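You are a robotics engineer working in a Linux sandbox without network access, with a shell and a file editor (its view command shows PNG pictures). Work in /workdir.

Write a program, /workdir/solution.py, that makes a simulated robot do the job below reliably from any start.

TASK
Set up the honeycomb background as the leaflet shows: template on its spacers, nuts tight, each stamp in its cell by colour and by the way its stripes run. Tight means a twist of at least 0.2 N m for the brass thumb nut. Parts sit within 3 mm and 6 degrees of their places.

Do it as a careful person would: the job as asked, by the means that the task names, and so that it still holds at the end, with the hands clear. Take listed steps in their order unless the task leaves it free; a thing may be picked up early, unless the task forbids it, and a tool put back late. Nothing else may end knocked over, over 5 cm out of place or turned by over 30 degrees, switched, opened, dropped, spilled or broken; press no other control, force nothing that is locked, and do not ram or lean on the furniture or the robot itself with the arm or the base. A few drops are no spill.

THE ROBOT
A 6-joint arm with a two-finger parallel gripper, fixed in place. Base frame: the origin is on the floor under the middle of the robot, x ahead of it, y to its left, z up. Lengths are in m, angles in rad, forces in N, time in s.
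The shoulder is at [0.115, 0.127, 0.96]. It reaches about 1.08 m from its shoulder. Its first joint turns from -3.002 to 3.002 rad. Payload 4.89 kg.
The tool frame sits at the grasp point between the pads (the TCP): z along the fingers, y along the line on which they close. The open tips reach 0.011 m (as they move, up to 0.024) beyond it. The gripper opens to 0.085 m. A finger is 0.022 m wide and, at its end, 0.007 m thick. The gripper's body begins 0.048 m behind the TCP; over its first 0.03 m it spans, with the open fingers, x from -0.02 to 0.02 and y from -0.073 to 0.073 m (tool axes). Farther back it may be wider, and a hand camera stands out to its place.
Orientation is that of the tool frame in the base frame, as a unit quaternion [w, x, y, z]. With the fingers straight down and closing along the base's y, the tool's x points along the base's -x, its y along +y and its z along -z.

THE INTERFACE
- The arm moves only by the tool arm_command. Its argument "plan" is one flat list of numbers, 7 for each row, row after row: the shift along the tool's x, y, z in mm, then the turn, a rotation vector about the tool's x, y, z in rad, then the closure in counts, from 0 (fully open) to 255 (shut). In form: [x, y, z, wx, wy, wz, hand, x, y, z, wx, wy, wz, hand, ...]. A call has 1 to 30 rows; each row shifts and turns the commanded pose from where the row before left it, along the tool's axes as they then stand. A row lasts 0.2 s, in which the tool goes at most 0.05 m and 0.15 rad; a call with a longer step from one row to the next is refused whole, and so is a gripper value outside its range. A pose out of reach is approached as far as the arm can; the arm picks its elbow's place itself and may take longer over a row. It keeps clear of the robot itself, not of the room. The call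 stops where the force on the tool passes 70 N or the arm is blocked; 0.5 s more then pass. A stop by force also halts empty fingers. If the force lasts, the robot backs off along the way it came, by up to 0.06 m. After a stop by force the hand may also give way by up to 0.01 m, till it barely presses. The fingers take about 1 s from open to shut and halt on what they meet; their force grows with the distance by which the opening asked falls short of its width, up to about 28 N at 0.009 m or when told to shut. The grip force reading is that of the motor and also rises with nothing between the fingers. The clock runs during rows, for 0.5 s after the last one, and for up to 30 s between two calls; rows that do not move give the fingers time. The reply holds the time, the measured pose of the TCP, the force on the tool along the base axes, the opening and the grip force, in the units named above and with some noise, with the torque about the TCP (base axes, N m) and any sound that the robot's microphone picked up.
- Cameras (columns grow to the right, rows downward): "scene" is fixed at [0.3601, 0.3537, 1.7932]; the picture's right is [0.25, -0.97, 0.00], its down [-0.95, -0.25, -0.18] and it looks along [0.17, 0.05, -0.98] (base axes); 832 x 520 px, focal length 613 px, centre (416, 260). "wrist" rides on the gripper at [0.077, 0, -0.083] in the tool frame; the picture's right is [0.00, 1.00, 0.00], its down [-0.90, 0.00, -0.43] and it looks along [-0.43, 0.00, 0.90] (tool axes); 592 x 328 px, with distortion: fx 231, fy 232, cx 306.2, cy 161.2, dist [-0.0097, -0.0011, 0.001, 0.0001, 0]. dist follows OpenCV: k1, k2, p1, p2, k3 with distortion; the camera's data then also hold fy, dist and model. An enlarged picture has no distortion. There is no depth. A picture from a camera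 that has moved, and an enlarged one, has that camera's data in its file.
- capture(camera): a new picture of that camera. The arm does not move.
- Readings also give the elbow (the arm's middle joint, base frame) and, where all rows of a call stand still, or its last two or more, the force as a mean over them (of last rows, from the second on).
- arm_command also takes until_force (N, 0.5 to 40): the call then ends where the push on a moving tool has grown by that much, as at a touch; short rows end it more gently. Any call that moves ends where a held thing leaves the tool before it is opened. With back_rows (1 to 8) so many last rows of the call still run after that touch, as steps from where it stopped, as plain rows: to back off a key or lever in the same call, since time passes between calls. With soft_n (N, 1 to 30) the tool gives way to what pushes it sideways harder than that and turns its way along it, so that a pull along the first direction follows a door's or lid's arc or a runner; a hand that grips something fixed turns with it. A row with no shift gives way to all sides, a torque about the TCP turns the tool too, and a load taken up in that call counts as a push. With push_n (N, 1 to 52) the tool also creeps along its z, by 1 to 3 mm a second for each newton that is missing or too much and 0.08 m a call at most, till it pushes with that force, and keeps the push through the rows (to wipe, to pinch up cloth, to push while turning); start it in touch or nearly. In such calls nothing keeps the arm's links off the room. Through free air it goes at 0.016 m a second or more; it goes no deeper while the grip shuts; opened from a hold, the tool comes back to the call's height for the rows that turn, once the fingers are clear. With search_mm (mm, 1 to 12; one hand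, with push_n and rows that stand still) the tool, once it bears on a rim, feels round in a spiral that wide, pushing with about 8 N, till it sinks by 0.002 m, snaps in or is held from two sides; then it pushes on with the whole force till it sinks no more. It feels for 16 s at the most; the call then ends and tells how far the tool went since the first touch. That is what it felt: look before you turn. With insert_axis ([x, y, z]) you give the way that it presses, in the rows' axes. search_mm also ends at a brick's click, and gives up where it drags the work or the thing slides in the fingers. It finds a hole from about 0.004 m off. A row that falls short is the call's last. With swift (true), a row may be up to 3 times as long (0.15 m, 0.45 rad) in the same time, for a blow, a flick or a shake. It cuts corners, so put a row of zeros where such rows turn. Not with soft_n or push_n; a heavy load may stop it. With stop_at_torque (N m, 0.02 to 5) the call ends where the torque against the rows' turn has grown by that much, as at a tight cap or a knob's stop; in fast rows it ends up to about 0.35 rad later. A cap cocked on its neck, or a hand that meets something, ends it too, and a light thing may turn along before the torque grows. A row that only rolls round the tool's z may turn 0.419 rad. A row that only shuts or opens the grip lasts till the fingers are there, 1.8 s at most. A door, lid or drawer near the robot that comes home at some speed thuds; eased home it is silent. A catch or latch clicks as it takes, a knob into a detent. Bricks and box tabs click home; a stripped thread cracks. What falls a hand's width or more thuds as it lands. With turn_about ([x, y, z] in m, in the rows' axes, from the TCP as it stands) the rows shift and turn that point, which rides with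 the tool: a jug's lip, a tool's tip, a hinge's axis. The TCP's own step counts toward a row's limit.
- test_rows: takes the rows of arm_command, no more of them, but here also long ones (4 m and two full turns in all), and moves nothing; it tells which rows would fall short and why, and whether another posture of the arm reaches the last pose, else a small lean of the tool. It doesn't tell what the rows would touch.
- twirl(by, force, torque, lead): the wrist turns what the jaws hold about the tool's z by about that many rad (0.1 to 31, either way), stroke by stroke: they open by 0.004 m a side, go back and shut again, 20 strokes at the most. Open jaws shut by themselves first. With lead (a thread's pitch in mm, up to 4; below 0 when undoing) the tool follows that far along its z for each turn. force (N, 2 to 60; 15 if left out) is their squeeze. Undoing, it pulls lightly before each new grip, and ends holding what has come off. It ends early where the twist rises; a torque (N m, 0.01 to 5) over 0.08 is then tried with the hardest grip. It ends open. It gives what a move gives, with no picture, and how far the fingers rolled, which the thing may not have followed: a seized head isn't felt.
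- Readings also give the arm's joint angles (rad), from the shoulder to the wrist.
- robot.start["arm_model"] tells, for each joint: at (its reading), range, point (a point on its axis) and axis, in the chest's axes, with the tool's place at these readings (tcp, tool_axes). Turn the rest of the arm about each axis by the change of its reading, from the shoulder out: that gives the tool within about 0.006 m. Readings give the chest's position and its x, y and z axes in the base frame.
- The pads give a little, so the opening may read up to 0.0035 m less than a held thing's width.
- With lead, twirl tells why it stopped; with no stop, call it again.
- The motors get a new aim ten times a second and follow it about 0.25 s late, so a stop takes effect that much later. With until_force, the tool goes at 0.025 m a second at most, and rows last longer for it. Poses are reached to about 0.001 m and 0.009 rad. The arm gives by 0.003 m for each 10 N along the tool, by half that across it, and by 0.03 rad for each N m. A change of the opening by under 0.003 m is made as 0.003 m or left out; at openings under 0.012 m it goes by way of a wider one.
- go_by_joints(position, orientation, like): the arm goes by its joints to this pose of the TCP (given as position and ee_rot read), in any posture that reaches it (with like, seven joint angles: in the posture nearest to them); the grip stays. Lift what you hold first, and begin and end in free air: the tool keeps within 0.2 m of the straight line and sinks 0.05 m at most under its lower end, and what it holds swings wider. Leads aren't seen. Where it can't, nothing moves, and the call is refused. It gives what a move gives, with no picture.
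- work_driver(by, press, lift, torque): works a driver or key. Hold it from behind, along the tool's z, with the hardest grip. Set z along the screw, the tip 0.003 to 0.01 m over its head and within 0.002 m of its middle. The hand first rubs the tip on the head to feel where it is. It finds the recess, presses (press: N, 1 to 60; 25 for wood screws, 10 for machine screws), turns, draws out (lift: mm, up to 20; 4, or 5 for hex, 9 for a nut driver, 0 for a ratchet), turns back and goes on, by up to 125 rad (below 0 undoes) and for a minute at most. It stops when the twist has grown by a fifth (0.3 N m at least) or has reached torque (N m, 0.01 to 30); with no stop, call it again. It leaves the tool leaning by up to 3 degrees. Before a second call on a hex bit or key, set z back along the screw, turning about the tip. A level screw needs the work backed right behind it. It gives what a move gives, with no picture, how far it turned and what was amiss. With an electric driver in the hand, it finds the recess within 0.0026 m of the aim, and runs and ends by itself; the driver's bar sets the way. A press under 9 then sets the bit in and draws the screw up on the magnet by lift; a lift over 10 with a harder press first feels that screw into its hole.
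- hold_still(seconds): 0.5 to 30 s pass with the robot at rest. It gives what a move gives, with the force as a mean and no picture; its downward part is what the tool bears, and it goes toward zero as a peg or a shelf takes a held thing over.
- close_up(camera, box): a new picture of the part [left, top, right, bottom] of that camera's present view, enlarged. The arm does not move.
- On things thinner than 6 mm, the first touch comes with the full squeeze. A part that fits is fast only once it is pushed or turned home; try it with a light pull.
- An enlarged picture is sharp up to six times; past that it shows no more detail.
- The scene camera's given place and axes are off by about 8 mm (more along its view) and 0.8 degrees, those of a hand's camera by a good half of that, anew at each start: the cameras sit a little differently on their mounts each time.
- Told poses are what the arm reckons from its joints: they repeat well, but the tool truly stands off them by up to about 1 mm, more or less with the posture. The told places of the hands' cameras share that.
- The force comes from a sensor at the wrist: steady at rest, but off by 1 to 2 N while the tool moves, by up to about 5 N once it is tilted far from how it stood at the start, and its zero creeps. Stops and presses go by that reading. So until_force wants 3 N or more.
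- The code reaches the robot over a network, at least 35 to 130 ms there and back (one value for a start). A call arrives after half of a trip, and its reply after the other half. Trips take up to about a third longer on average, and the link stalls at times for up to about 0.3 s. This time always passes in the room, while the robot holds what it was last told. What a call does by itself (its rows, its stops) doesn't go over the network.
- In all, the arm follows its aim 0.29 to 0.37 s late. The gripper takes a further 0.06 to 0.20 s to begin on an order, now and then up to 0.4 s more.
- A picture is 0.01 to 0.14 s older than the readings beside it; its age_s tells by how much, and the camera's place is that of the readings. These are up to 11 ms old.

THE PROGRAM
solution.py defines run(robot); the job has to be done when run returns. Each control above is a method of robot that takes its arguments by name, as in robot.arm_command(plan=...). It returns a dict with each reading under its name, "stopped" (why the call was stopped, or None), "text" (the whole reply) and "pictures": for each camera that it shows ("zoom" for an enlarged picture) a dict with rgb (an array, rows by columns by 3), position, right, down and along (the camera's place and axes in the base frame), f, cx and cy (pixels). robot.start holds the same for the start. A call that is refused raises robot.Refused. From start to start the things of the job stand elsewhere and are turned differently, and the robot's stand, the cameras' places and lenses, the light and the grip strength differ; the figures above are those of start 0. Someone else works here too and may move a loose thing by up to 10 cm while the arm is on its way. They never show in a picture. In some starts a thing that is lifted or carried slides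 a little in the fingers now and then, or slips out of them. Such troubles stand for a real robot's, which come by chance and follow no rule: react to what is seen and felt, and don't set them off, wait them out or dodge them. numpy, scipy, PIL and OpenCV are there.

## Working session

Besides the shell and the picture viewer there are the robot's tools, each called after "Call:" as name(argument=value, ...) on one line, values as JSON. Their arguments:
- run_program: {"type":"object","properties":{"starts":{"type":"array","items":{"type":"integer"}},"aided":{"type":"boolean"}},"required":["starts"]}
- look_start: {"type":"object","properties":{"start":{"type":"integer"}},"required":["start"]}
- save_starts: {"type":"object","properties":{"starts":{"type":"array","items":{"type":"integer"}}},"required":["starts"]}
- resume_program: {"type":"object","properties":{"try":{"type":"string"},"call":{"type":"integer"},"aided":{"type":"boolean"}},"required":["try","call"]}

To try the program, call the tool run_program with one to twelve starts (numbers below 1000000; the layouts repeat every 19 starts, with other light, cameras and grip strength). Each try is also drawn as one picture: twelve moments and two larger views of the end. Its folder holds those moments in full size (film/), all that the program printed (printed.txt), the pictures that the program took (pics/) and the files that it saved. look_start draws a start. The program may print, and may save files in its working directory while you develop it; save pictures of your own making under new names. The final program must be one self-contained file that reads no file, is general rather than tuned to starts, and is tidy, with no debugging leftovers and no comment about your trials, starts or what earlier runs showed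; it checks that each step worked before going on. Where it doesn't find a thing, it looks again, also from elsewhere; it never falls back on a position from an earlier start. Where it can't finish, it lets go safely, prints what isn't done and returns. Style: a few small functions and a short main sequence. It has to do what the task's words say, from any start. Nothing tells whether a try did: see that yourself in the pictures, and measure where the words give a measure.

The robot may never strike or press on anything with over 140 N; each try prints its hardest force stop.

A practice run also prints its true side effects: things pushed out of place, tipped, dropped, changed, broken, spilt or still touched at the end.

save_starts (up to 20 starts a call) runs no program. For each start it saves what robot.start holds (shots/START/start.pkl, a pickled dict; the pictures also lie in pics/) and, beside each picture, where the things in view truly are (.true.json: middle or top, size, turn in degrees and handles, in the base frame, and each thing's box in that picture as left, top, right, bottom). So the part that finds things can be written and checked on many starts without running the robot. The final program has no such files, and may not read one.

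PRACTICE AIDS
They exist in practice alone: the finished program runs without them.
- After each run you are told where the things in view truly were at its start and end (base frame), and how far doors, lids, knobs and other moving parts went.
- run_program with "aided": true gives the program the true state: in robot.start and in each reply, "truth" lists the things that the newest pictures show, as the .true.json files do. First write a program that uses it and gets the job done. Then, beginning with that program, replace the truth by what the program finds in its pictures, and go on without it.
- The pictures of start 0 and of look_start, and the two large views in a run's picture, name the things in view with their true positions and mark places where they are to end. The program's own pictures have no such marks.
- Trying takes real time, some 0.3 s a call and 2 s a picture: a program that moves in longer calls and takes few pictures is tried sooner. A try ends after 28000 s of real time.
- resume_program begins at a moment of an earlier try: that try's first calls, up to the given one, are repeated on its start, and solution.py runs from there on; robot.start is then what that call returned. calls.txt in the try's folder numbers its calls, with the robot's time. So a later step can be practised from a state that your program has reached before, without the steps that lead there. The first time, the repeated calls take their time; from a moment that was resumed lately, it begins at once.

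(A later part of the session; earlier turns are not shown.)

View /tmp/m.png

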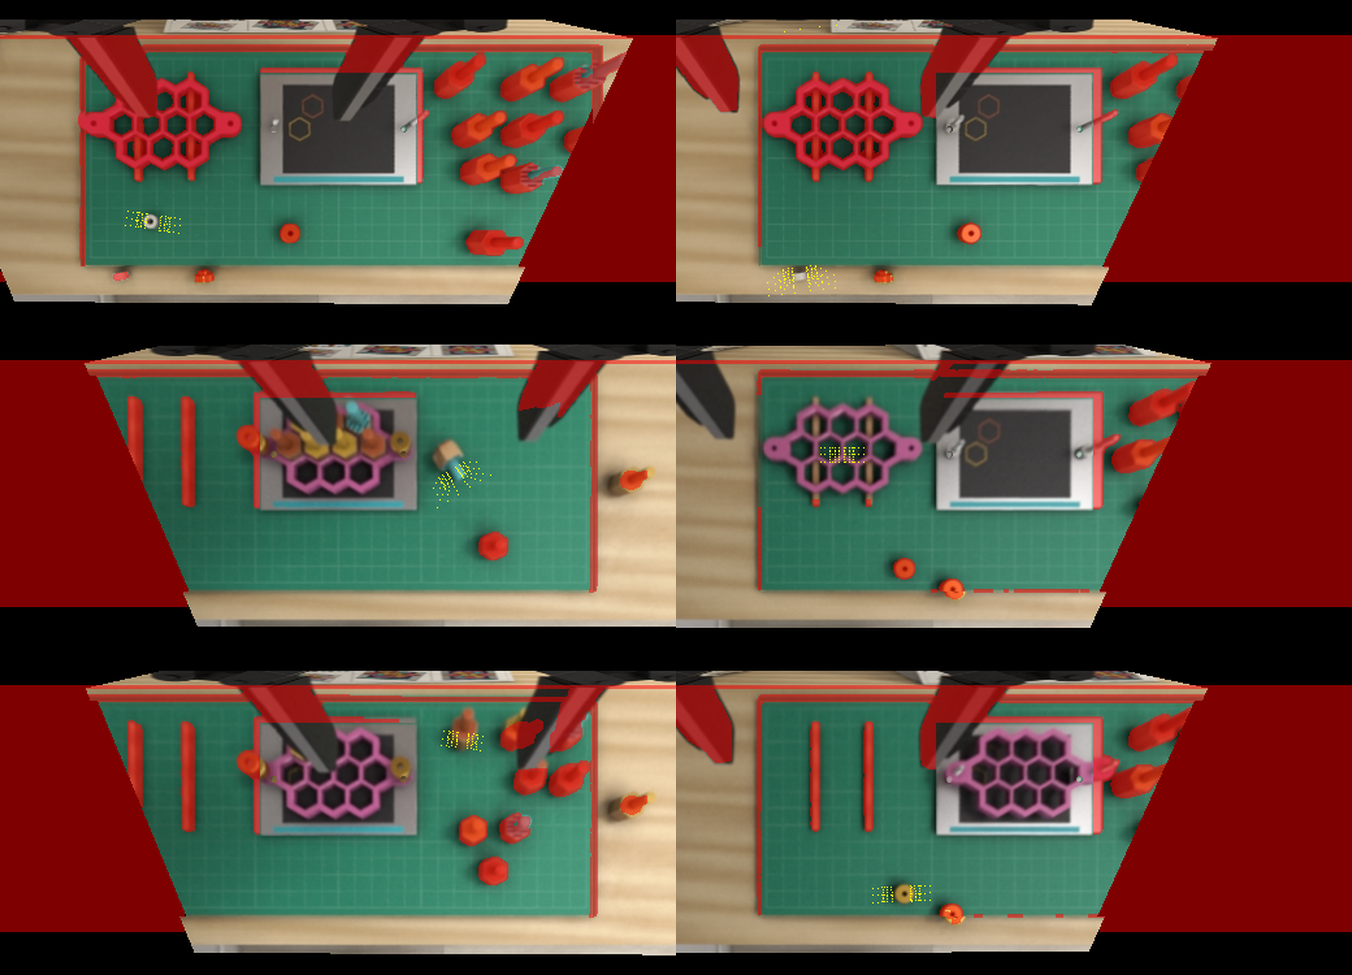

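```bash
cd /workdir && ls && wc -l src/*.py dev/*.py && cat src/a.py src/b.py
```

```text
dev
pics
runs
shots
solution.py
src
start0
  205 src/a.py
  141 src/b.py
  100 src/c.py
   91 src/d.py
  138 src/e.py
  212 src/f.py
   31 src/g.py
   22 dev/bench.py
   21 dev/cal1.py
   25 dev/cal2.py
   38 dev/cal3.py
   24 dev/col.py
   31 dev/dims.py
   47 dev/lib0.py
   59 dev/lib1.py
   17 dev/mont.py
   12 dev/mv.py
   13 dev/mv2.py
    5 dev/nonuts.py
   37 dev/off.py
   23 dev/p1.py
   26 dev/p2.py
   45 dev/p3.py
   13 dev/p4.py
   29 dev/rec1.py
   81 dev/shim.py
   12 dev/show.py
    8 dev/t_board.py
   31 dev/t_dims.py
   21 dev/t_fit.py
   17 dev/t_insp.py
   15 dev/t_nut.py
   22 dev/t_nut2.py
   15 dev/t_plan.py
    8 dev/t_refit.py
   34 dev/t_search.py
   17 dev/t_spots.py
   28 dev/t_tpl.py
   63 dev/vis0.py
 1777 total
"""Sets up the honeycomb background: spacers, template, thumb nuts, then the stamps row by row.

All places are in the work frame: origin in the middle of the paper, x to the right, y to the back.
Parts are found by colour and measured by fitting their edges to pictures of the hand camera.
"""
from dataclasses import dataclass
from itertools import pairwise, product

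import cv2
import numpy as np
from numpy.linalg import inv, norm
from scipy.ndimage import maximum_filter, maximum_filter1d
from scipy.spatial.transform import Rotation

BOARD, BOARD_MIDDLE = np.array([.78, .33]), np.array([0, -.045, -.011])
PLATFORM, PAPER_SIZE = np.array([.24, .17]), np.array([.172, .136])
TABLE_HEIGHT, STUD_HEIGHT, STUDS = -.020, .031, (-.1, .1)
CELLS = [(.04 * (i - (count - 1) / 2), .03464 * row) for row, count in ((1, 3), (0, 4), (-1, 3))
         for i in range(count)]
DOWN = np.array([[0, -1, 0, 0], [-1, 0, 0, 0], [0, 0, -1, 0], [0, 0, 0, 1.]])
SLIGHT = .36  # the most that the hand may lean against a part which it seats
CHANCE = np.random.default_rng(0)
COLOURS = {  # lowest and highest hue, saturation and value
    'mat': ((135, .35, .1), (172, 1, 9)),
    'wood': ((22, .2, .2), (50, .56, 9)),
    'white': ((0, 0, .3), (360, .27, 9)),
    'pink': ((295, .25, .15), (352, 1, 9)),
    'gold': ((30, .48, .15), (60, 1, 9)),
    'copper': ((4, .5, .15), (26, 1, 9)),
    'teal': ((130, .2, .15), (210, 1, 9)),
}


class Missed(Exception):
    """An attempt went wrong, and the step has to begin again."""


class Unfinished(Exception):
    """A step cannot be done."""


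# ---------------------------------------------------------------- geometry

def frame(place=(0, 0, 0), turn=(0, 0, 0)):
    pose = np.eye(4)
    pose[:3, :3], pose[:3, 3] = Rotation.from_rotvec(turn).as_matrix(), place
    return pose


def spun(angle):
    return frame(turn=(0, 0, angle))


def pitched(angle):
    return frame(turn=(0, angle, 0))


def raised(pose, height):
    return frame((0, 0, height)) @ pose


def at_height(pose, height):
    return raised(pose, height - pose[2, 3])


def turn_of(pose):
    return Rotation.from_matrix(pose[:3, :3]).as_rotvec()


def tilt_of(pose):
    return np.arccos(np.clip(pose[2, 2], -1, 1))


def between(start, end, share):
    turned = start @ frame(turn=turn_of(inv(start) @ end) * share)
    return frame((end - start)[:3, 3] * share) @ turned


def apply(pose, points):
    return np.asarray(points) @ pose[:3, :3].T + pose[:3, 3]


def unit(vectors):
    return vectors / (norm(vectors, axis=-1, keepdims=True) + 1e-12)


def ring(sides, radius, middle=(0, 0)):
    angles = (np.arange(sides) + .5) * 2 * np.pi / sides
    return np.c_[np.cos(angles), np.sin(angles)] * radius + middle


def hexagon(across, middle=(0, 0)):
    return ring(6, across / 3 ** .5, middle)


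def rectangle(size):
    return np.array([(1, 1), (-1, 1), (-1, -1), (1, -1)]) * size / 2


def flat(points, height):
    return np.concatenate([points, np.full_like(points[..., :1], height)], axis=-1)


def grid(middle, half, step):
    """Points of a level raster around a place, as rows by columns by 3."""
    x, y = (np.arange(-h, h, step) for h in np.broadcast_to(half, 2))
    return flat(np.dstack(np.meshgrid(x, y)), 0) + middle


def solid(corners, bottom, top):
    """The planes of a convex prism; a point inside is below all of them."""
    normals = unit(np.cross(flat(np.roll(corners, -1, 0) - corners, 0), (0, 0, 1)))
    sides = np.c_[normals, -(normals[:, :2] * corners).sum(1)]
    return np.vstack([sides, (0, 0, 1, -top), (0, 0, -1, bottom)])


def hidden(points, eye, solids):
    """Which points have one of the solids between them and the eye."""
    rays, covered = unit(eye - points), np.zeros(points.shape[:-1], bool)
    for planes in solids:
        slope = rays @ planes[:, :3].T + 1e-12
        crossing = -(points @ planes[:, :3].T + planes[:, 3] + .0002) / slope
        enters = np.where(slope < 0, crossing, 0).max(-1)
        covered |= enters < np.where(slope > 0, crossing, 1).min(-1)
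    return covered


FIELD = grid((0, -.05, 0), (.52, .25), .002)  # the raster of a relief: the heights of what is on the table


def clearances(relief, points):
    """How high the points are above a relief."""
    cells = np.round((points - FIELD[0, 0])[..., :2] / .002).astype(int).clip(0, np.array(relief.T.shape) - 1)
    return points[..., 2] - relief[cells[..., 1], cells[..., 0]]


def edges(corners, bottom, top, sharp=False, hollow=False, spacing=.004):
    """Points on a prism's edges, each with its direction and the normals of the faces beside it.

    An edge counts where it is in outline; a sharp top rim counts from everywhere.
    """
    runs, up, found = flat(np.roll(corners, -1, 0) - corners, 0), np.array([0, 0, 1.]), []
    normals = unit(np.cross(runs, up)) * (-1 if hollow else 1)
    for corner, run, normal, before in zip(corners, runs, normals, np.roll(normals, 1, 0)):
        count = int(np.ceil(norm(run) / spacing))
        for share in (np.arange(count) + .5) / count:
            found.append((flat(corner, top) + share * run, unit(run), up, -up if sharp else normal))
            if top > bottom:
                found.append((flat(corner, bottom) + share * run, unit(run), -up, normal))
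        for height in np.arange(bottom + .001, top, .002):
            found.append((flat(corner, height), up, normal, before))
    return np.array(found)


def rim(corners, height):
    return edges(corners, height, height, sharp=True)


def template_edges():
    """The template's outline, the walls of its cells and the rims of its holes."""
    outer = np.vstack([edges(hexagon(.0522, cell), 0, .008, spacing=.006) for cell in CELLS])
    outer = outer[(norm(outer[:, :1, :2] - CELLS, axis=2).min(1) > .026) & (abs(outer[:, 0, 1]) > .015)]
    ears = np.vstack([edges(ring(24, .015, (x, 0)), 0, .008) for x in STUDS])
    found = np.vstack([outer, ears[abs(ears[:, 0, 0]) > .1]]
                      + [edges(hexagon(.0346, cell), 0, .0065, hollow=True, spacing=.01) for cell in CELLS]
                      + [rim(ring(12, .0041, (x, 0)), .008) for x in STUDS])
    return found[found[:, 1, 2] == 0]


@dataclass(eq=False)
class Shape:
    """A part's model, with its foot at the origin."""
    name: str
    bodies: list  # prisms: corners, bottom, top, and whether the top rim is sharp
    rims: list  # further edges, as of holes and labels
    size: float = 0  # its largest extent
    area: float = 0  # of its coloured patch from above, in square millimetres
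    heart: float = 0  # the height at which that patch seems to lie
    width: float = 0  # between the pads
    grasp: float = 0  # the height at which the pads hold it
    depth: float = 0  # how far their tips reach past that
    entry: float = STUD_HEIGHT  # the height of its foot where it meets its stud or cell
    folds: int = 36  # in how many ways it may be turned in its seat

    def __post_init__(self):
        self.solids = [solid(*body[:3]) for body in self.bodies]
        self.edges = np.vstack([edges(*body) for body in self.bodies] + self.rims)


PAPER = Shape('paper', [], [rim(rectangle(PAPER_SIZE), 0)])
SPACER = Shape('spacer', [(ring(32, .0101), 0, .0102, True)],
               [rim(ring(32, .0101), 0), rim(ring(24, .0044), 0), rim(ring(24, .0044), .0102)],
               size=.022, area=280, heart=.006, width=.02, grasp=.005, depth=.0035)
NUT = Shape('thumb nut', [(ring(32, .0138), .006, .0151, True), (ring(32, .0086), 0, .006)],
            [rim(ring(24, .0042), 0), rim(ring(24, .0042), .016)],
            size=.03, area=480, heart=.0105, width=.027, grasp=.011, depth=.006)
STAMP = Shape('stamp', [(hexagon(.0342), .0035, .024), (ring(32, .0075), .024, .049)],
              [rim(hexagon(.0316), .0244)],
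              size=.05, area=950, heart=.028, width=.015, grasp=.04, depth=.01, entry=.018, folds=6)
TEMPLATE = Shape('template', [], [template_edges()],
                 size=.23, area=11000, heart=.009, width=.006, grasp=.004, depth=.007, folds=2)
TEMPLATE_OUTLINE = rectangle(np.array([.23, .13]))
TEMPLATE_SLAB = solid(TEMPLATE_OUTLINE, 0, .008)


# ---------------------------------------------------------------- pictures

def camera_pose(picture):
    axes = np.column_stack([picture['right'], picture['down'], picture['along']])
    return frame(picture['position'], Rotation.from_matrix(axes).as_rotvec())


def sample(image, pixels):
    table = pixels.reshape(len(pixels), -1, 2).astype(np.float32)
    values = cv2.remap(image, table, None, cv2.INTER_LINEAR, borderValue=(np.nan,) * 3)
    return values.reshape(*pixels.shape[:-1], 3)


def coloured(rgb, name):
    hsv = cv2.cvtColor(np.nan_to_num(rgb).reshape(-1, 1, 3), cv2.COLOR_RGB2HSV).reshape(rgb.shape)
    low, high = COLOURS[name]
    return ((hsv >= low) & (hsv <= high)).all(-1)


def cleaned(mask, gap, thinnest):
    """A mask with its narrow gaps closed and its thin parts taken away."""
    closed = cv2.morphologyEx(np.uint8(mask), cv2.MORPH_CLOSE, np.ones((gap, gap)))
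    return cv2.morphologyEx(closed, cv2.MORPH_OPEN, np.ones((thinnest, thinnest)))


def blobs(mask, gap, thinnest):
    """The patches of a mask as arrays of (column, row), the largest first."""
    count, labels = cv2.connectedComponents(cleaned(mask, gap, thinnest))
    patches = [np.argwhere(labels == label)[:, ::-1] for label in range(1, count)]
    return sorted(patches, key=len, reverse=True)


class View:
    """A picture, its camera's pose, and the solids that block its sight."""

    def __init__(self, picture, pose, blocks=()):
        self.pose, self.blocks = pose, list(blocks)
        self.focal, self.centre = picture['f'], np.array([picture['cx'], picture['cy']]) - .5
        self.rgb = cv2.GaussianBlur(np.float32(picture['rgb'] / 255), (0, 0), .7)

    def colours(self, points):
        seen = apply(inv(self.pose), points)
        return sample(self.rgb, seen[..., :2] / seen[..., 2:] * self.focal + self.centre)

    def rays(self, pixels):
        return flat((pixels - self.centre) / self.focal, 1) @ self.pose[:3, :3].T

    def unblocked(self, points, mask):
        mask[mask] = ~hidden(points[mask], self.pose[:3, 3], self.blocks)
        return mask


def match(view, shape, pose, reach):
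    """Seeks a picture edge within reach of each visible model point.

    Returns the points, the directions sought in, the offsets found and how clear each edge is.
    """
    eye = apply(inv(pose), view.pose[:3, 3])
    sides = np.einsum('nk,njk->nj', eye - shape.edges[:, 0], shape.edges[:, 2:])
    points, runs = shape.edges[sides.prod(1) < 0, :2].transpose(1, 0, 2)
    shown = ~hidden(points, eye, shape.solids + [planes @ pose for planes in view.blocks])
    points, runs = points[shown], runs[shown]
    if not len(points):
        return points, points, np.zeros(0), np.zeros(0)
    across = unit(np.cross(runs, eye - points))
    pixel = norm(eye) / view.focal
    step = max(reach / 8, pixel)
    offsets = np.arange(-10, 11) * step
    lines = points[:, None] + across[:, None] * offsets[:, None]
    strips = np.stack([lines + runs[:, None] * pixel * k for k in (-2, 0, 2)], axis=2)
    tones = np.sqrt(view.colours(apply(pose, strips))).mean(2)
    contrast = np.nan_to_num(norm(tones[:, 2:] - tones[:, :-2], axis=2))
    before, peak, after = contrast[:, :-2], contrast[:, 1:-1], contrast[:, 2:]
    places = offsets[2:-2] + step * (before - after) / 2 / np.minimum(before - 2 * peak + after, -1e-6)
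    clear = ((peak >= before) & (peak > after)) * peak ** 2 / (peak ** 2 + .025 ** 2)
    best = np.arange(len(points)), np.argmax(clear * peak ** .5 * np.exp(-(places / reach) ** 2), 1)
    return points, across, places[best], clear[best]


def levers(points, directions):
    """How far a small shift and turn moves each point along its direction."""
    return np.c_[directions, np.cross(points, directions)]


def solve(slopes, offsets, weights, scale, damping):
    """Damped least squares that gives little weight to offsets beyond the scale."""
    change = np.zeros(slopes.shape[1])
    for loose in (3, 1.5, 1):
        trust = weights / (1 + ((offsets - slopes @ change) / scale / loose) ** 2)
        change = np.linalg.solve(slopes.T * trust @ slopes + np.diag(damping), slopes.T * trust @ offsets)
    return change


def fit(views, shape, pose, reaches=(.004, .003, .002, .0015, .001, .0006, .0006)):
    """Moves a shape onto its edges in the views.

    Returns the pose and the share of edges that agree, counted in the direction where it is least.
    """
    for reach in reaches:
        points, across, offsets, clear = map(np.concatenate, zip(*(match(v, shape, pose, reach) for v in views)))
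        change = solve(levers(points, across), offsets, clear, reach / 3, [.01] * 3 + [reach ** 2 * 20] * 3)
        pose = pose @ frame(change[:3], change[3:])
    agreeing = clear * np.exp(-((offsets - levers(points, across) @ change) / .0004) ** 2)
    facing = (across @ pose[:2, :3].T @ ring(12, 1).T) ** 4
    return pose, (agreeing @ facing / np.maximum(facing.sum(0), 6 * len(views))).min()


def calibrate(views):
    """From views of the paper: the hand camera's error, the paper's pose and the share that agrees."""
    told, error, paper = [view.pose for view in views], np.eye(4), np.eye(4)
    for reach in (.012, .012, .008, .004, .002, .001, .001):
        terms = []
        for view, pose in zip(views, told):
            view.pose = pose @ error
            points, across, offsets, clear = match(view, PAPER, paper, reach)
            seen = inv(view.pose) @ paper
            slopes = np.c_[-levers(apply(seen, points), across @ seen[:3, :3].T), levers(points, across)]
            terms.append((slopes[:, [0, 1, 2, 3, 4, 5, 6, 7, 8, 11]], offsets, clear))
        slopes, offsets, clear = map(np.concatenate, zip(*terms))
        change = solve(slopes, offsets, clear, reach / 3, [1e-4] * 10)
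        error, paper = error @ frame(change[:3], change[3:6]), paper @ frame(change[6:9], (0, 0, change[9]))
    return error, paper, np.mean(clear * (abs(offsets) < .0006))


def paper_by_board(view):
    """The paper's rough pose in the base frame from the outline of the green board, or None."""
    patches = blobs(coloured(view.rgb, 'mat'), 1, 3)
    if not patches or len(patches[0]) < 2000:
        return None
    rays = view.rays(np.vstack([patch for patch in patches if len(patch) > len(patches[0]) / 10]))
    middle, size, angle = cv2.minAreaRect(np.float32(rays[:, :2] / -rays[:, 2:]))
    scales = BOARD / sorted(size, reverse=True)
    if abs(scales[0] / scales[1] - 1) > .15:
        return None
    heading = np.radians(angle + 90 * (size[1] > size[0]))
    board = frame(view.pose[:3, 3] + scales.min() * np.r_[middle, -1], (0, 0, heading))
    if board[:2, 1] @ board[:2, 3] < 0:
        board = board @ spun(np.pi)
    return board @ frame(-BOARD_MIDDLE)
```

```bash
cd /workdir && cat src/c.py src/d.py
```

```text
# ---------------------------------------------------------------- the arm

def tip_reach(opening):
    """How far the fingertips stand beyond the grasp point."""
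    return (.05715 ** 2 - (opening / 2 - .0055) ** 2) ** .5 - .03315


def finger_solids(opening):
    tip, half = tip_reach(opening), opening / 2
    planes = np.array([(1, 0, .12, -.012 - .12 * tip), (-1, 0, .12, -.012 - .12 * tip), (0, 0, 1, -tip - .001),
                       (0, 0, -1, -.1), (0, -1, 0, half - .001), (0, 1, .7, -half - .014 - .7 * tip)])
    return [planes, planes * (1, -1, 1, 1)]


class Arm:
    """The robot, moved and read in the work frame."""

    def __init__(self, robot):
        self.robot, self.reply, self.closure = robot, robot.start, 0
        self.origin, self.camera_error = np.eye(4), np.eye(4)
        self.relief = TABLE_HEIGHT + 4 * np.maximum(FIELD[..., 1] - .14, 0)  # the leaflet is behind the board
        self.blocks, self.surveys = [], {}
        self.near = np.array([0, -.2, 0])  # where to begin the next search
        self.mount = inv(self.pose) @ camera_pose(robot.start['pictures']['wrist'])

    @property
    def pose(self):
        turn = Rotation.from_quat(np.roll(self.reply['ee_rot'], -1)).as_rotvec()
        return inv(self.origin) @ frame(self.reply['position'], turn)

    @property
    def opening(self):
        return self.reply['grip_width']

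    def reaches(self, pose):
        """Whether the elbow and the last joint allow this pose of the tool."""
        tool = self.origin @ pose
        wrist = tool[:3, 3] - .242 * tool[:3, 2] - (.06, 0, .96)
        heading = np.arctan2(wrist[1], wrist[0]) - np.arcsin(min(1, .134 / norm(wrist[:2])))
        outward = unit(np.cross(tool[:3, 2], (-np.sin(heading), np.cos(heading), 0)))
        return .3 < norm(wrist - .1 * outward) < .812 and tool[:3, 0] @ outward < .6

    def note(self, corners, top):
        """Notes a thing that stays where it is, to be kept clear of and to be passed over in pictures."""
        planes = solid(corners, TABLE_HEIGHT, top - .0015)
        inside = (FIELD @ planes[:-2, :3].T + planes[:-2, 3] < .001).all(-1)
        self.relief[inside] = np.maximum(self.relief[inside], top)
        self.blocks.append(planes)

    def ground(self, points):
        return points - clearances(self.relief, points)[..., None] * (0, 0, 1)

    def send(self, rows, **options):
        plan = [float(value) for row in rows for value in (*row, self.closure)]
        self.reply = self.robot.arm_command(plan=plan, **options)
        return not self.reply['stopped']

    def move(self, *goals, step=.04, **options):
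        """Goes straight through the goals; False if something ended the move early."""
        rows, start = [], self.pose
        for goal in goals:
            shift, turn = (inv(start) @ goal)[:3, 3], turn_of(inv(start) @ goal)
            count = int(max(norm(shift) / step, norm(turn) / .14)) + 1
            rows += [(*shift @ frame(turn=turn * i / count)[:3, :3] * 1000 / count, *turn / count)
                     for i in range(count)]
            start = goal
        rows.append([0] * 6)
        return all(self.send(rows[i:i + 30], **options) for i in range(0, len(rows), 30))

    def travel(self, goal, height=.11):
        """Goes to the goal without sinking below the height on the way."""
        ends = [at_height(pose, height) for pose in (self.pose, goal) if pose[2, 3] < height]
        return self.move(*(end for end in ends for _ in range(2)), goal)

    def open_to(self, opening):
        self.closure = int(np.clip((.0852 - opening) / .0003335, 0, 255))
        self.send([[0] * 6])

    def point_at(self, target, distance, spin=0, pitch=0, roll=0):
        """Points the tool at the target from a distance, leaning outward as far as the reach needs."""
        for lean in np.arange(0, .8, .1):
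            pose = (frame(target, (lean, 0, 0)) @ spun(spin) @ DOWN @ frame(turn=(roll, pitch, 0))
                    @ frame((0, 0, -distance)))
            if self.reaches(pose):
                break
        self.travel(pose)

    def look(self, target=None, field=0):
        """A picture of the hand camera, enlarged to a field so high around the target."""
        box = np.array([0, 0, 592, 328])
        if field:
            seen = apply(inv(self.pose @ self.mount @ self.camera_error), target)
            half = box[2:] / 2 * np.clip(231 * field / seen[2] / 328, 1 / 6, 1)
            middle = np.clip(231 * seen[:2] / seen[2] + (306, 161), half, box[2:] - half)
            box = np.r_[middle - half, middle + half]
        picture = self.robot.close_up(camera='wrist', box=[int(v) for v in box])['pictures']['zoom']
        fingers = [planes @ inv(self.pose) for planes in finger_solids(self.opening)]
        return View(picture, inv(self.origin) @ camera_pose(picture) @ self.camera_error, fingers + self.blocks)


# ---------------------------------------------------------------- the workplace and the leaflet

def locate_board(arm):
    """Sets the work frame roughly by the scene camera, swinging the arm out of its view if need be."""
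    picture, home = arm.robot.start['pictures']['scene'], arm.pose
    for swing in (.6, -.6, 0):
        paper = paper_by_board(View(picture, camera_pose(picture)))
        if paper is not None:
            arm.origin = paper
            return
        arm.move(raised(home, .08), raised(spun(swing) @ home, .08))
        picture = arm.robot.capture(camera='scene')['pictures']['scene']
    raise Unfinished('the green board is not to be seen')


def locate_paper(arm):
    """Puts the work frame on the paper and measures how the hand camera sits on its mount."""
    for distance in (.26, .3, .22):
        arm.point_at((0, -.09, 0), distance)
        view = arm.look()
        view.pose = arm.origin @ view.pose
        paper = paper_by_board(view)
        if paper is not None:
            arm.origin = paper
        views = []
        for x, *angles in ((0, 0, .15, 0), (-.13, 0, 0, 0), (0, -1.3, 0, 0), (0, 0, 0, .4), (0, 0, -.35, 0),
                           (0, 0, 0, -.4), (0, 1.3, 0, 0), (.13, 0, 0, 0)):
            arm.point_at((x, -.02, 0), .13, *angles)
            views.append(arm.look((0, 0, 0), .22))
        error, paper, share = calibrate(views)
        if share > .7:
            arm.origin, arm.camera_error = arm.origin @ paper, arm.camera_error @ error
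            return
    raise Unfinished('the paper on the platform is not to be made out')


def read_label(colours_at):
    """A stamp's colour, the share of its label that has it, and the heading of its stripes."""
    points = grid(0, .014, .001).reshape(-1, 3)
    points = points[abs(norm(points, axis=1) - .011) < .003]
    colours = colours_at(points)
    share, colour = max((coloured(colours, name).mean(), name) for name in ('gold', 'copper', 'teal'))
    changes = {heading: np.nansum(abs(colours_at(points + apply(spun(heading), (.003, 0, 0))) - colours))
               for heading in (0, np.pi / 3, -np.pi / 3)}
    return colour, share, min(changes, key=changes.get)


def drawings(view):
    """The pink patches of a picture, the largest first."""
    patches = blobs(coloured(view.rgb, 'pink'), 9, 1)
    return [patch for patch in patches if len(patch) > 60 and np.ptp(patch, axis=0).min() > 12]


def spread(points):
    """The middle of the points' hull, and the root of its second moments."""
    m = cv2.moments(cv2.convexHull(np.float32(points)))
    moments = np.array([[m['mu20'], m['mu11']], [m['mu11'], m['mu02']]]) / m['m00']
    return np.array([m['m10'], m['m01']]) / m['m00'], np.linalg.cholesky(moments)


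def read_drawing(view, patch):
    """Lays the template over a drawing. Returns how well it fits there and the labels in its cells."""
    outline = np.vstack([hexagon(.051, cell) for cell in CELLS] + [rectangle(np.array([.182, .024]))])
    walls = np.vstack([rim(hexagon(.046, cell), 0)[:, 0] for cell in CELLS])
    walls = walls[norm(walls[:, None, :2] - CELLS, axis=2).min(1) > .0229]
    ruler = np.linspace((-.08, -.0776, 0), (.08, -.0776, 0), 20)
    (middle, drawn), true = spread(patch), spread(outline * 1000)[1] / 1000

    def colours_at(points, turn):
        mapping = drawn @ spun(turn)[:2, :2] @ np.diag([1, -1]) @ inv(true)
        return sample(view.rgb, points[:, :2] @ mapping.T + middle)

    score, turn = max((coloured(colours_at(walls, turn), 'pink').mean()
                       * coloured(colours_at(ruler, turn), 'teal').mean(), turn)
                      for turn in np.radians(np.arange(360)))
    return score, [read_label(lambda points: colours_at(points + (*cell, 0), turn)) for cell in CELLS]


def read_leaflet(arm):
    """The colour and the heading of the stripes for each cell, from the leaflet's view from above."""
    for x, distance in ((.08, .2), (.16, .17), (0, .22), (-.1, .2)):
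        arm.point_at((x, .2, .03), distance, pitch=-.45)
        overview = arm.look()
        for patch in drawings(overview)[:5]:
            view = arm.look(overview.pose[:3, 3] + overview.rays(patch.mean(0)), .4)
            for score, labels in (read_drawing(view, found) for found in drawings(view)):
                if score > .45 and min(share for _, share, _ in labels) > .4:
                    return [(colour, heading) for colour, _, heading in labels]
    raise Unfinished('the leaflet is not to be read')
```

```bash
cd /workdir && cat src/e.py
```

```text
# ---------------------------------------------------------------- finding parts

def patches_of(view, points, colour):
    """The patches of a raster that have the colour and stand out from the ground around them."""
    rgb = np.nan_to_num(view.colours(points)) + .004
    ground = cv2.medianBlur(np.uint8(rgb.clip(0, 1) * 255), 61) / 255 + .004
    mask = view.unblocked(points, coloured(rgb, colour))
    if colour in ('white', 'teal'):
        mask &= rgb[..., 2] > 1.2 * ground[..., 2]
    if colour in ('gold', 'copper'):
        mask &= rgb[..., 2] / rgb[..., 0] < .72 * ground[..., 2] / ground[..., 0]
    return [points[patch[:, 1], patch[:, 0]] for patch in blobs(mask, 3, 3)]


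def changes(view, earlier, points):
    """The patches of a raster that look other than in an earlier view from the same place."""
    ratio = np.nan_to_num(np.log((view.colours(points) + .05) / (earlier.colours(points) + .05)))
    mask = view.unblocked(points, abs(ratio - np.median(ratio, axis=(0, 1))).max(2) > .1)
    return [points[patch[:, 1], patch[:, 0]] for patch in blobs(cleaned(mask, 1, 3), 9, 3)]


def triangulate(views, points):
    """Where the rays from two views through their points come nearest to each other."""
    eyes = np.array([view.pose[:3, 3] for view in views])
    rays = points - eyes
    lengths = np.linalg.lstsq(rays.T * (1, -1), eyes[1] - eyes[0])[0]
    return (eyes + rays * lengths[:, None]).mean(0)


def best_pose(views, shape, start, tumbled):
    """Fits a shape from many guesses near a start, and in any tilt if it may have tumbled.

    Returns the best pose and its share.
    """
    heart, found = frame((0, 0, shape.heart)), []
    leaders, sway = [start], np.array([0, 0, .015] if tumbled else [.003] * 3) / shape.size
    for batch in range(16 if tumbled else 3):
        for i in range(30):
            guess = leaders[i % len(leaders)] @ heart @ frame(turn=CHANCE.normal(0, sway))
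            if tumbled and batch % 3:
                guess = frame((start @ heart)[:3, 3], Rotation.random(random_state=CHANCE).as_rotvec())
            shift = frame(CHANCE.normal(0, .004 * CHANCE.random(), 3))
            found.append(fit(views, shape, guess @ shift @ inv(heart), (.006, .004, .003, .002, .001, .0006, .0006)))
        found.sort(key=lambda fitted: -fitted[1])
        if found[2][1] > max(.56, found[0][1] - .03):
            break
        leaders, sway = [pose for pose, _ in found[:3]], np.full(3, .008 / shape.size)
    return found[0]


def stereo(arm, shape, spot):
    """Close views of a spot from its left and from its right."""
    views = []
    for roll in (.3, -.3):
        arm.point_at(spot, .11, roll=roll)
        views.append(arm.look(spot, .08 + shape.size / 2))
    return views


def label_of(views, stamp):
    """The colour and the heading of the stripes of a stamp with this pose."""
    def colours_at(points):
        points = apply(stamp, points + (0, 0, .0244))
        return np.vstack([view.colours(points) for view in views])
    return read_label(colours_at)[::2]


def guess_pose(views, shape, colour, spot):
    """A part standing where the views show its colour nearest to a spot, or else on the spot itself."""
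    heading = 0
    for _ in range(2):
        points = grid(spot, .04 + shape.size / 2, .001)
        patches = [min((patch for patch in patches_of(view, points, colour) if .2 < len(patch) / shape.area < 3),
                       key=lambda patch: norm(patch.mean(0) - spot), default=[]) for view in views]
        if all(len(patch) and norm(patch.mean(0) - spot) < .01 + shape.size / 2 for patch in patches):
            spot = triangulate(views, np.array([patch.mean(0) for patch in patches]))
            along = np.linalg.eigh(np.cov(patches[0].T))[1][:, -1]
            heading = np.arctan2(along[1], along[0])
    return frame(spot - (0, 0, shape.heart), (0, 0, heading))


def inspect(arm, views, shape, colour, spot):
    """The pose of the part that two close views show near a spot, or None if there is none."""
    pose, share = best_pose(views, shape, guess_pose(views, shape, colour, spot), tumbled=True)
    shown, heading = label_of(views, pose) if shape is STAMP else (colour, 0)
    sunk = np.mean(clearances(arm.relief, apply(pose, shape.edges[:, 0])) < -.003)
    body = apply(pose, .8 * shape.edges[:, 0] + (0, 0, .2 * shape.heart))
    filled = min(coloured(view.colours(body), colour).mean() for view in views)
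    return pose @ spun(heading) if share > .45 and shown == colour and sunk < .15 and filled > .35 else None


def survey(arm, shape, colour, x, spin):
    """Looks down from a station. Returns the view and the spots where the part may be, the likeliest first."""
    arm.open_to(.085)
    arm.point_at((x, -.125, 0), .23, spin, pitch=.1)
    view, heart = arm.look(), (0, 0, shape.heart)
    patches = patches_of(view, arm.ground(grid((x, -.05, 0), (.26, .19), .001)) + heart, colour)
    spots = [(doubt_of(arm, shape, patch), *patch.mean(0)) for patch in patches]
    if shape is SPACER:  # its colour does not tell it from the platform
        patches = changes(view, arm.surveys.setdefault((x, spin), view), grid(heart, PLATFORM / 2 + .01, .001))
        spots += [(abs(np.log(len(patch) / shape.area)) / 2, *patch.mean(0)) for patch in patches]
    return view, sorted(spots)


def doubt_of(arm, shape, patch):
    """How unlike the part a patch is, by its size and its place; the platform has many patches of its own."""
    middle = patch.mean(0)
    on_platform = (abs(middle[:2]) < PLATFORM / 2 + .02).all()
    off_board = np.maximum(abs(middle[0]) - .46, 0)
    return (abs(np.log(len(patch) / shape.area)) + norm((middle - arm.near)[:2]) * (12 if on_platform else 1.5)
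            + 30 * off_board)


def find(arm, shape, colour):
    """Looks over the table from one station after another. Returns a part's pose and the views of it."""
    stations = sorted((0, -.14, .14, -.28, .28, -.38, .38), key=lambda x: abs(x - arm.near[0]))
    for (spin, limit), x in product(((0, 1), (0, 2), (.5, 2), (-.5, 3)), stations):
        view, spots = survey(arm, shape, colour, x, spin)
        for doubt, *spot in spots[:3]:
            if doubt < limit:
                views = stereo(arm, shape, spot)
                pose = inspect(arm, views, shape, colour, np.array(spot))
                if pose is not None:
                    return pose, views + [view]
    raise Unfinished(f'no {colour} {shape.name} is to be found')


def relief_around(arm, views, shape, pose):
    """The relief with the height of a stamp wherever no view shows bare ground, but for the part itself."""
    points, on_mat = arm.ground(FIELD), arm.relief > TABLE_HEIGHT
    colours = [view.colours(points) for view in views]
    bare = np.any([np.where(on_mat, coloured(rgb, 'mat'), coloured(rgb, 'wood')) for rgb in colours], axis=0)
    taken = ~bare & (arm.relief < 0) & (FIELD[..., 1] > -.235)
    own = [planes @ inv(pose) - (0, 0, 0, .003) for planes in shape.solids or [TEMPLATE_SLAB]]
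    taken[taken] = ~np.all([hidden(points[taken], view.pose[:3, 3], own) for view in views[:2]], axis=0)
    return arm.relief + .05 * cleaned(taken, 1, 3)
```

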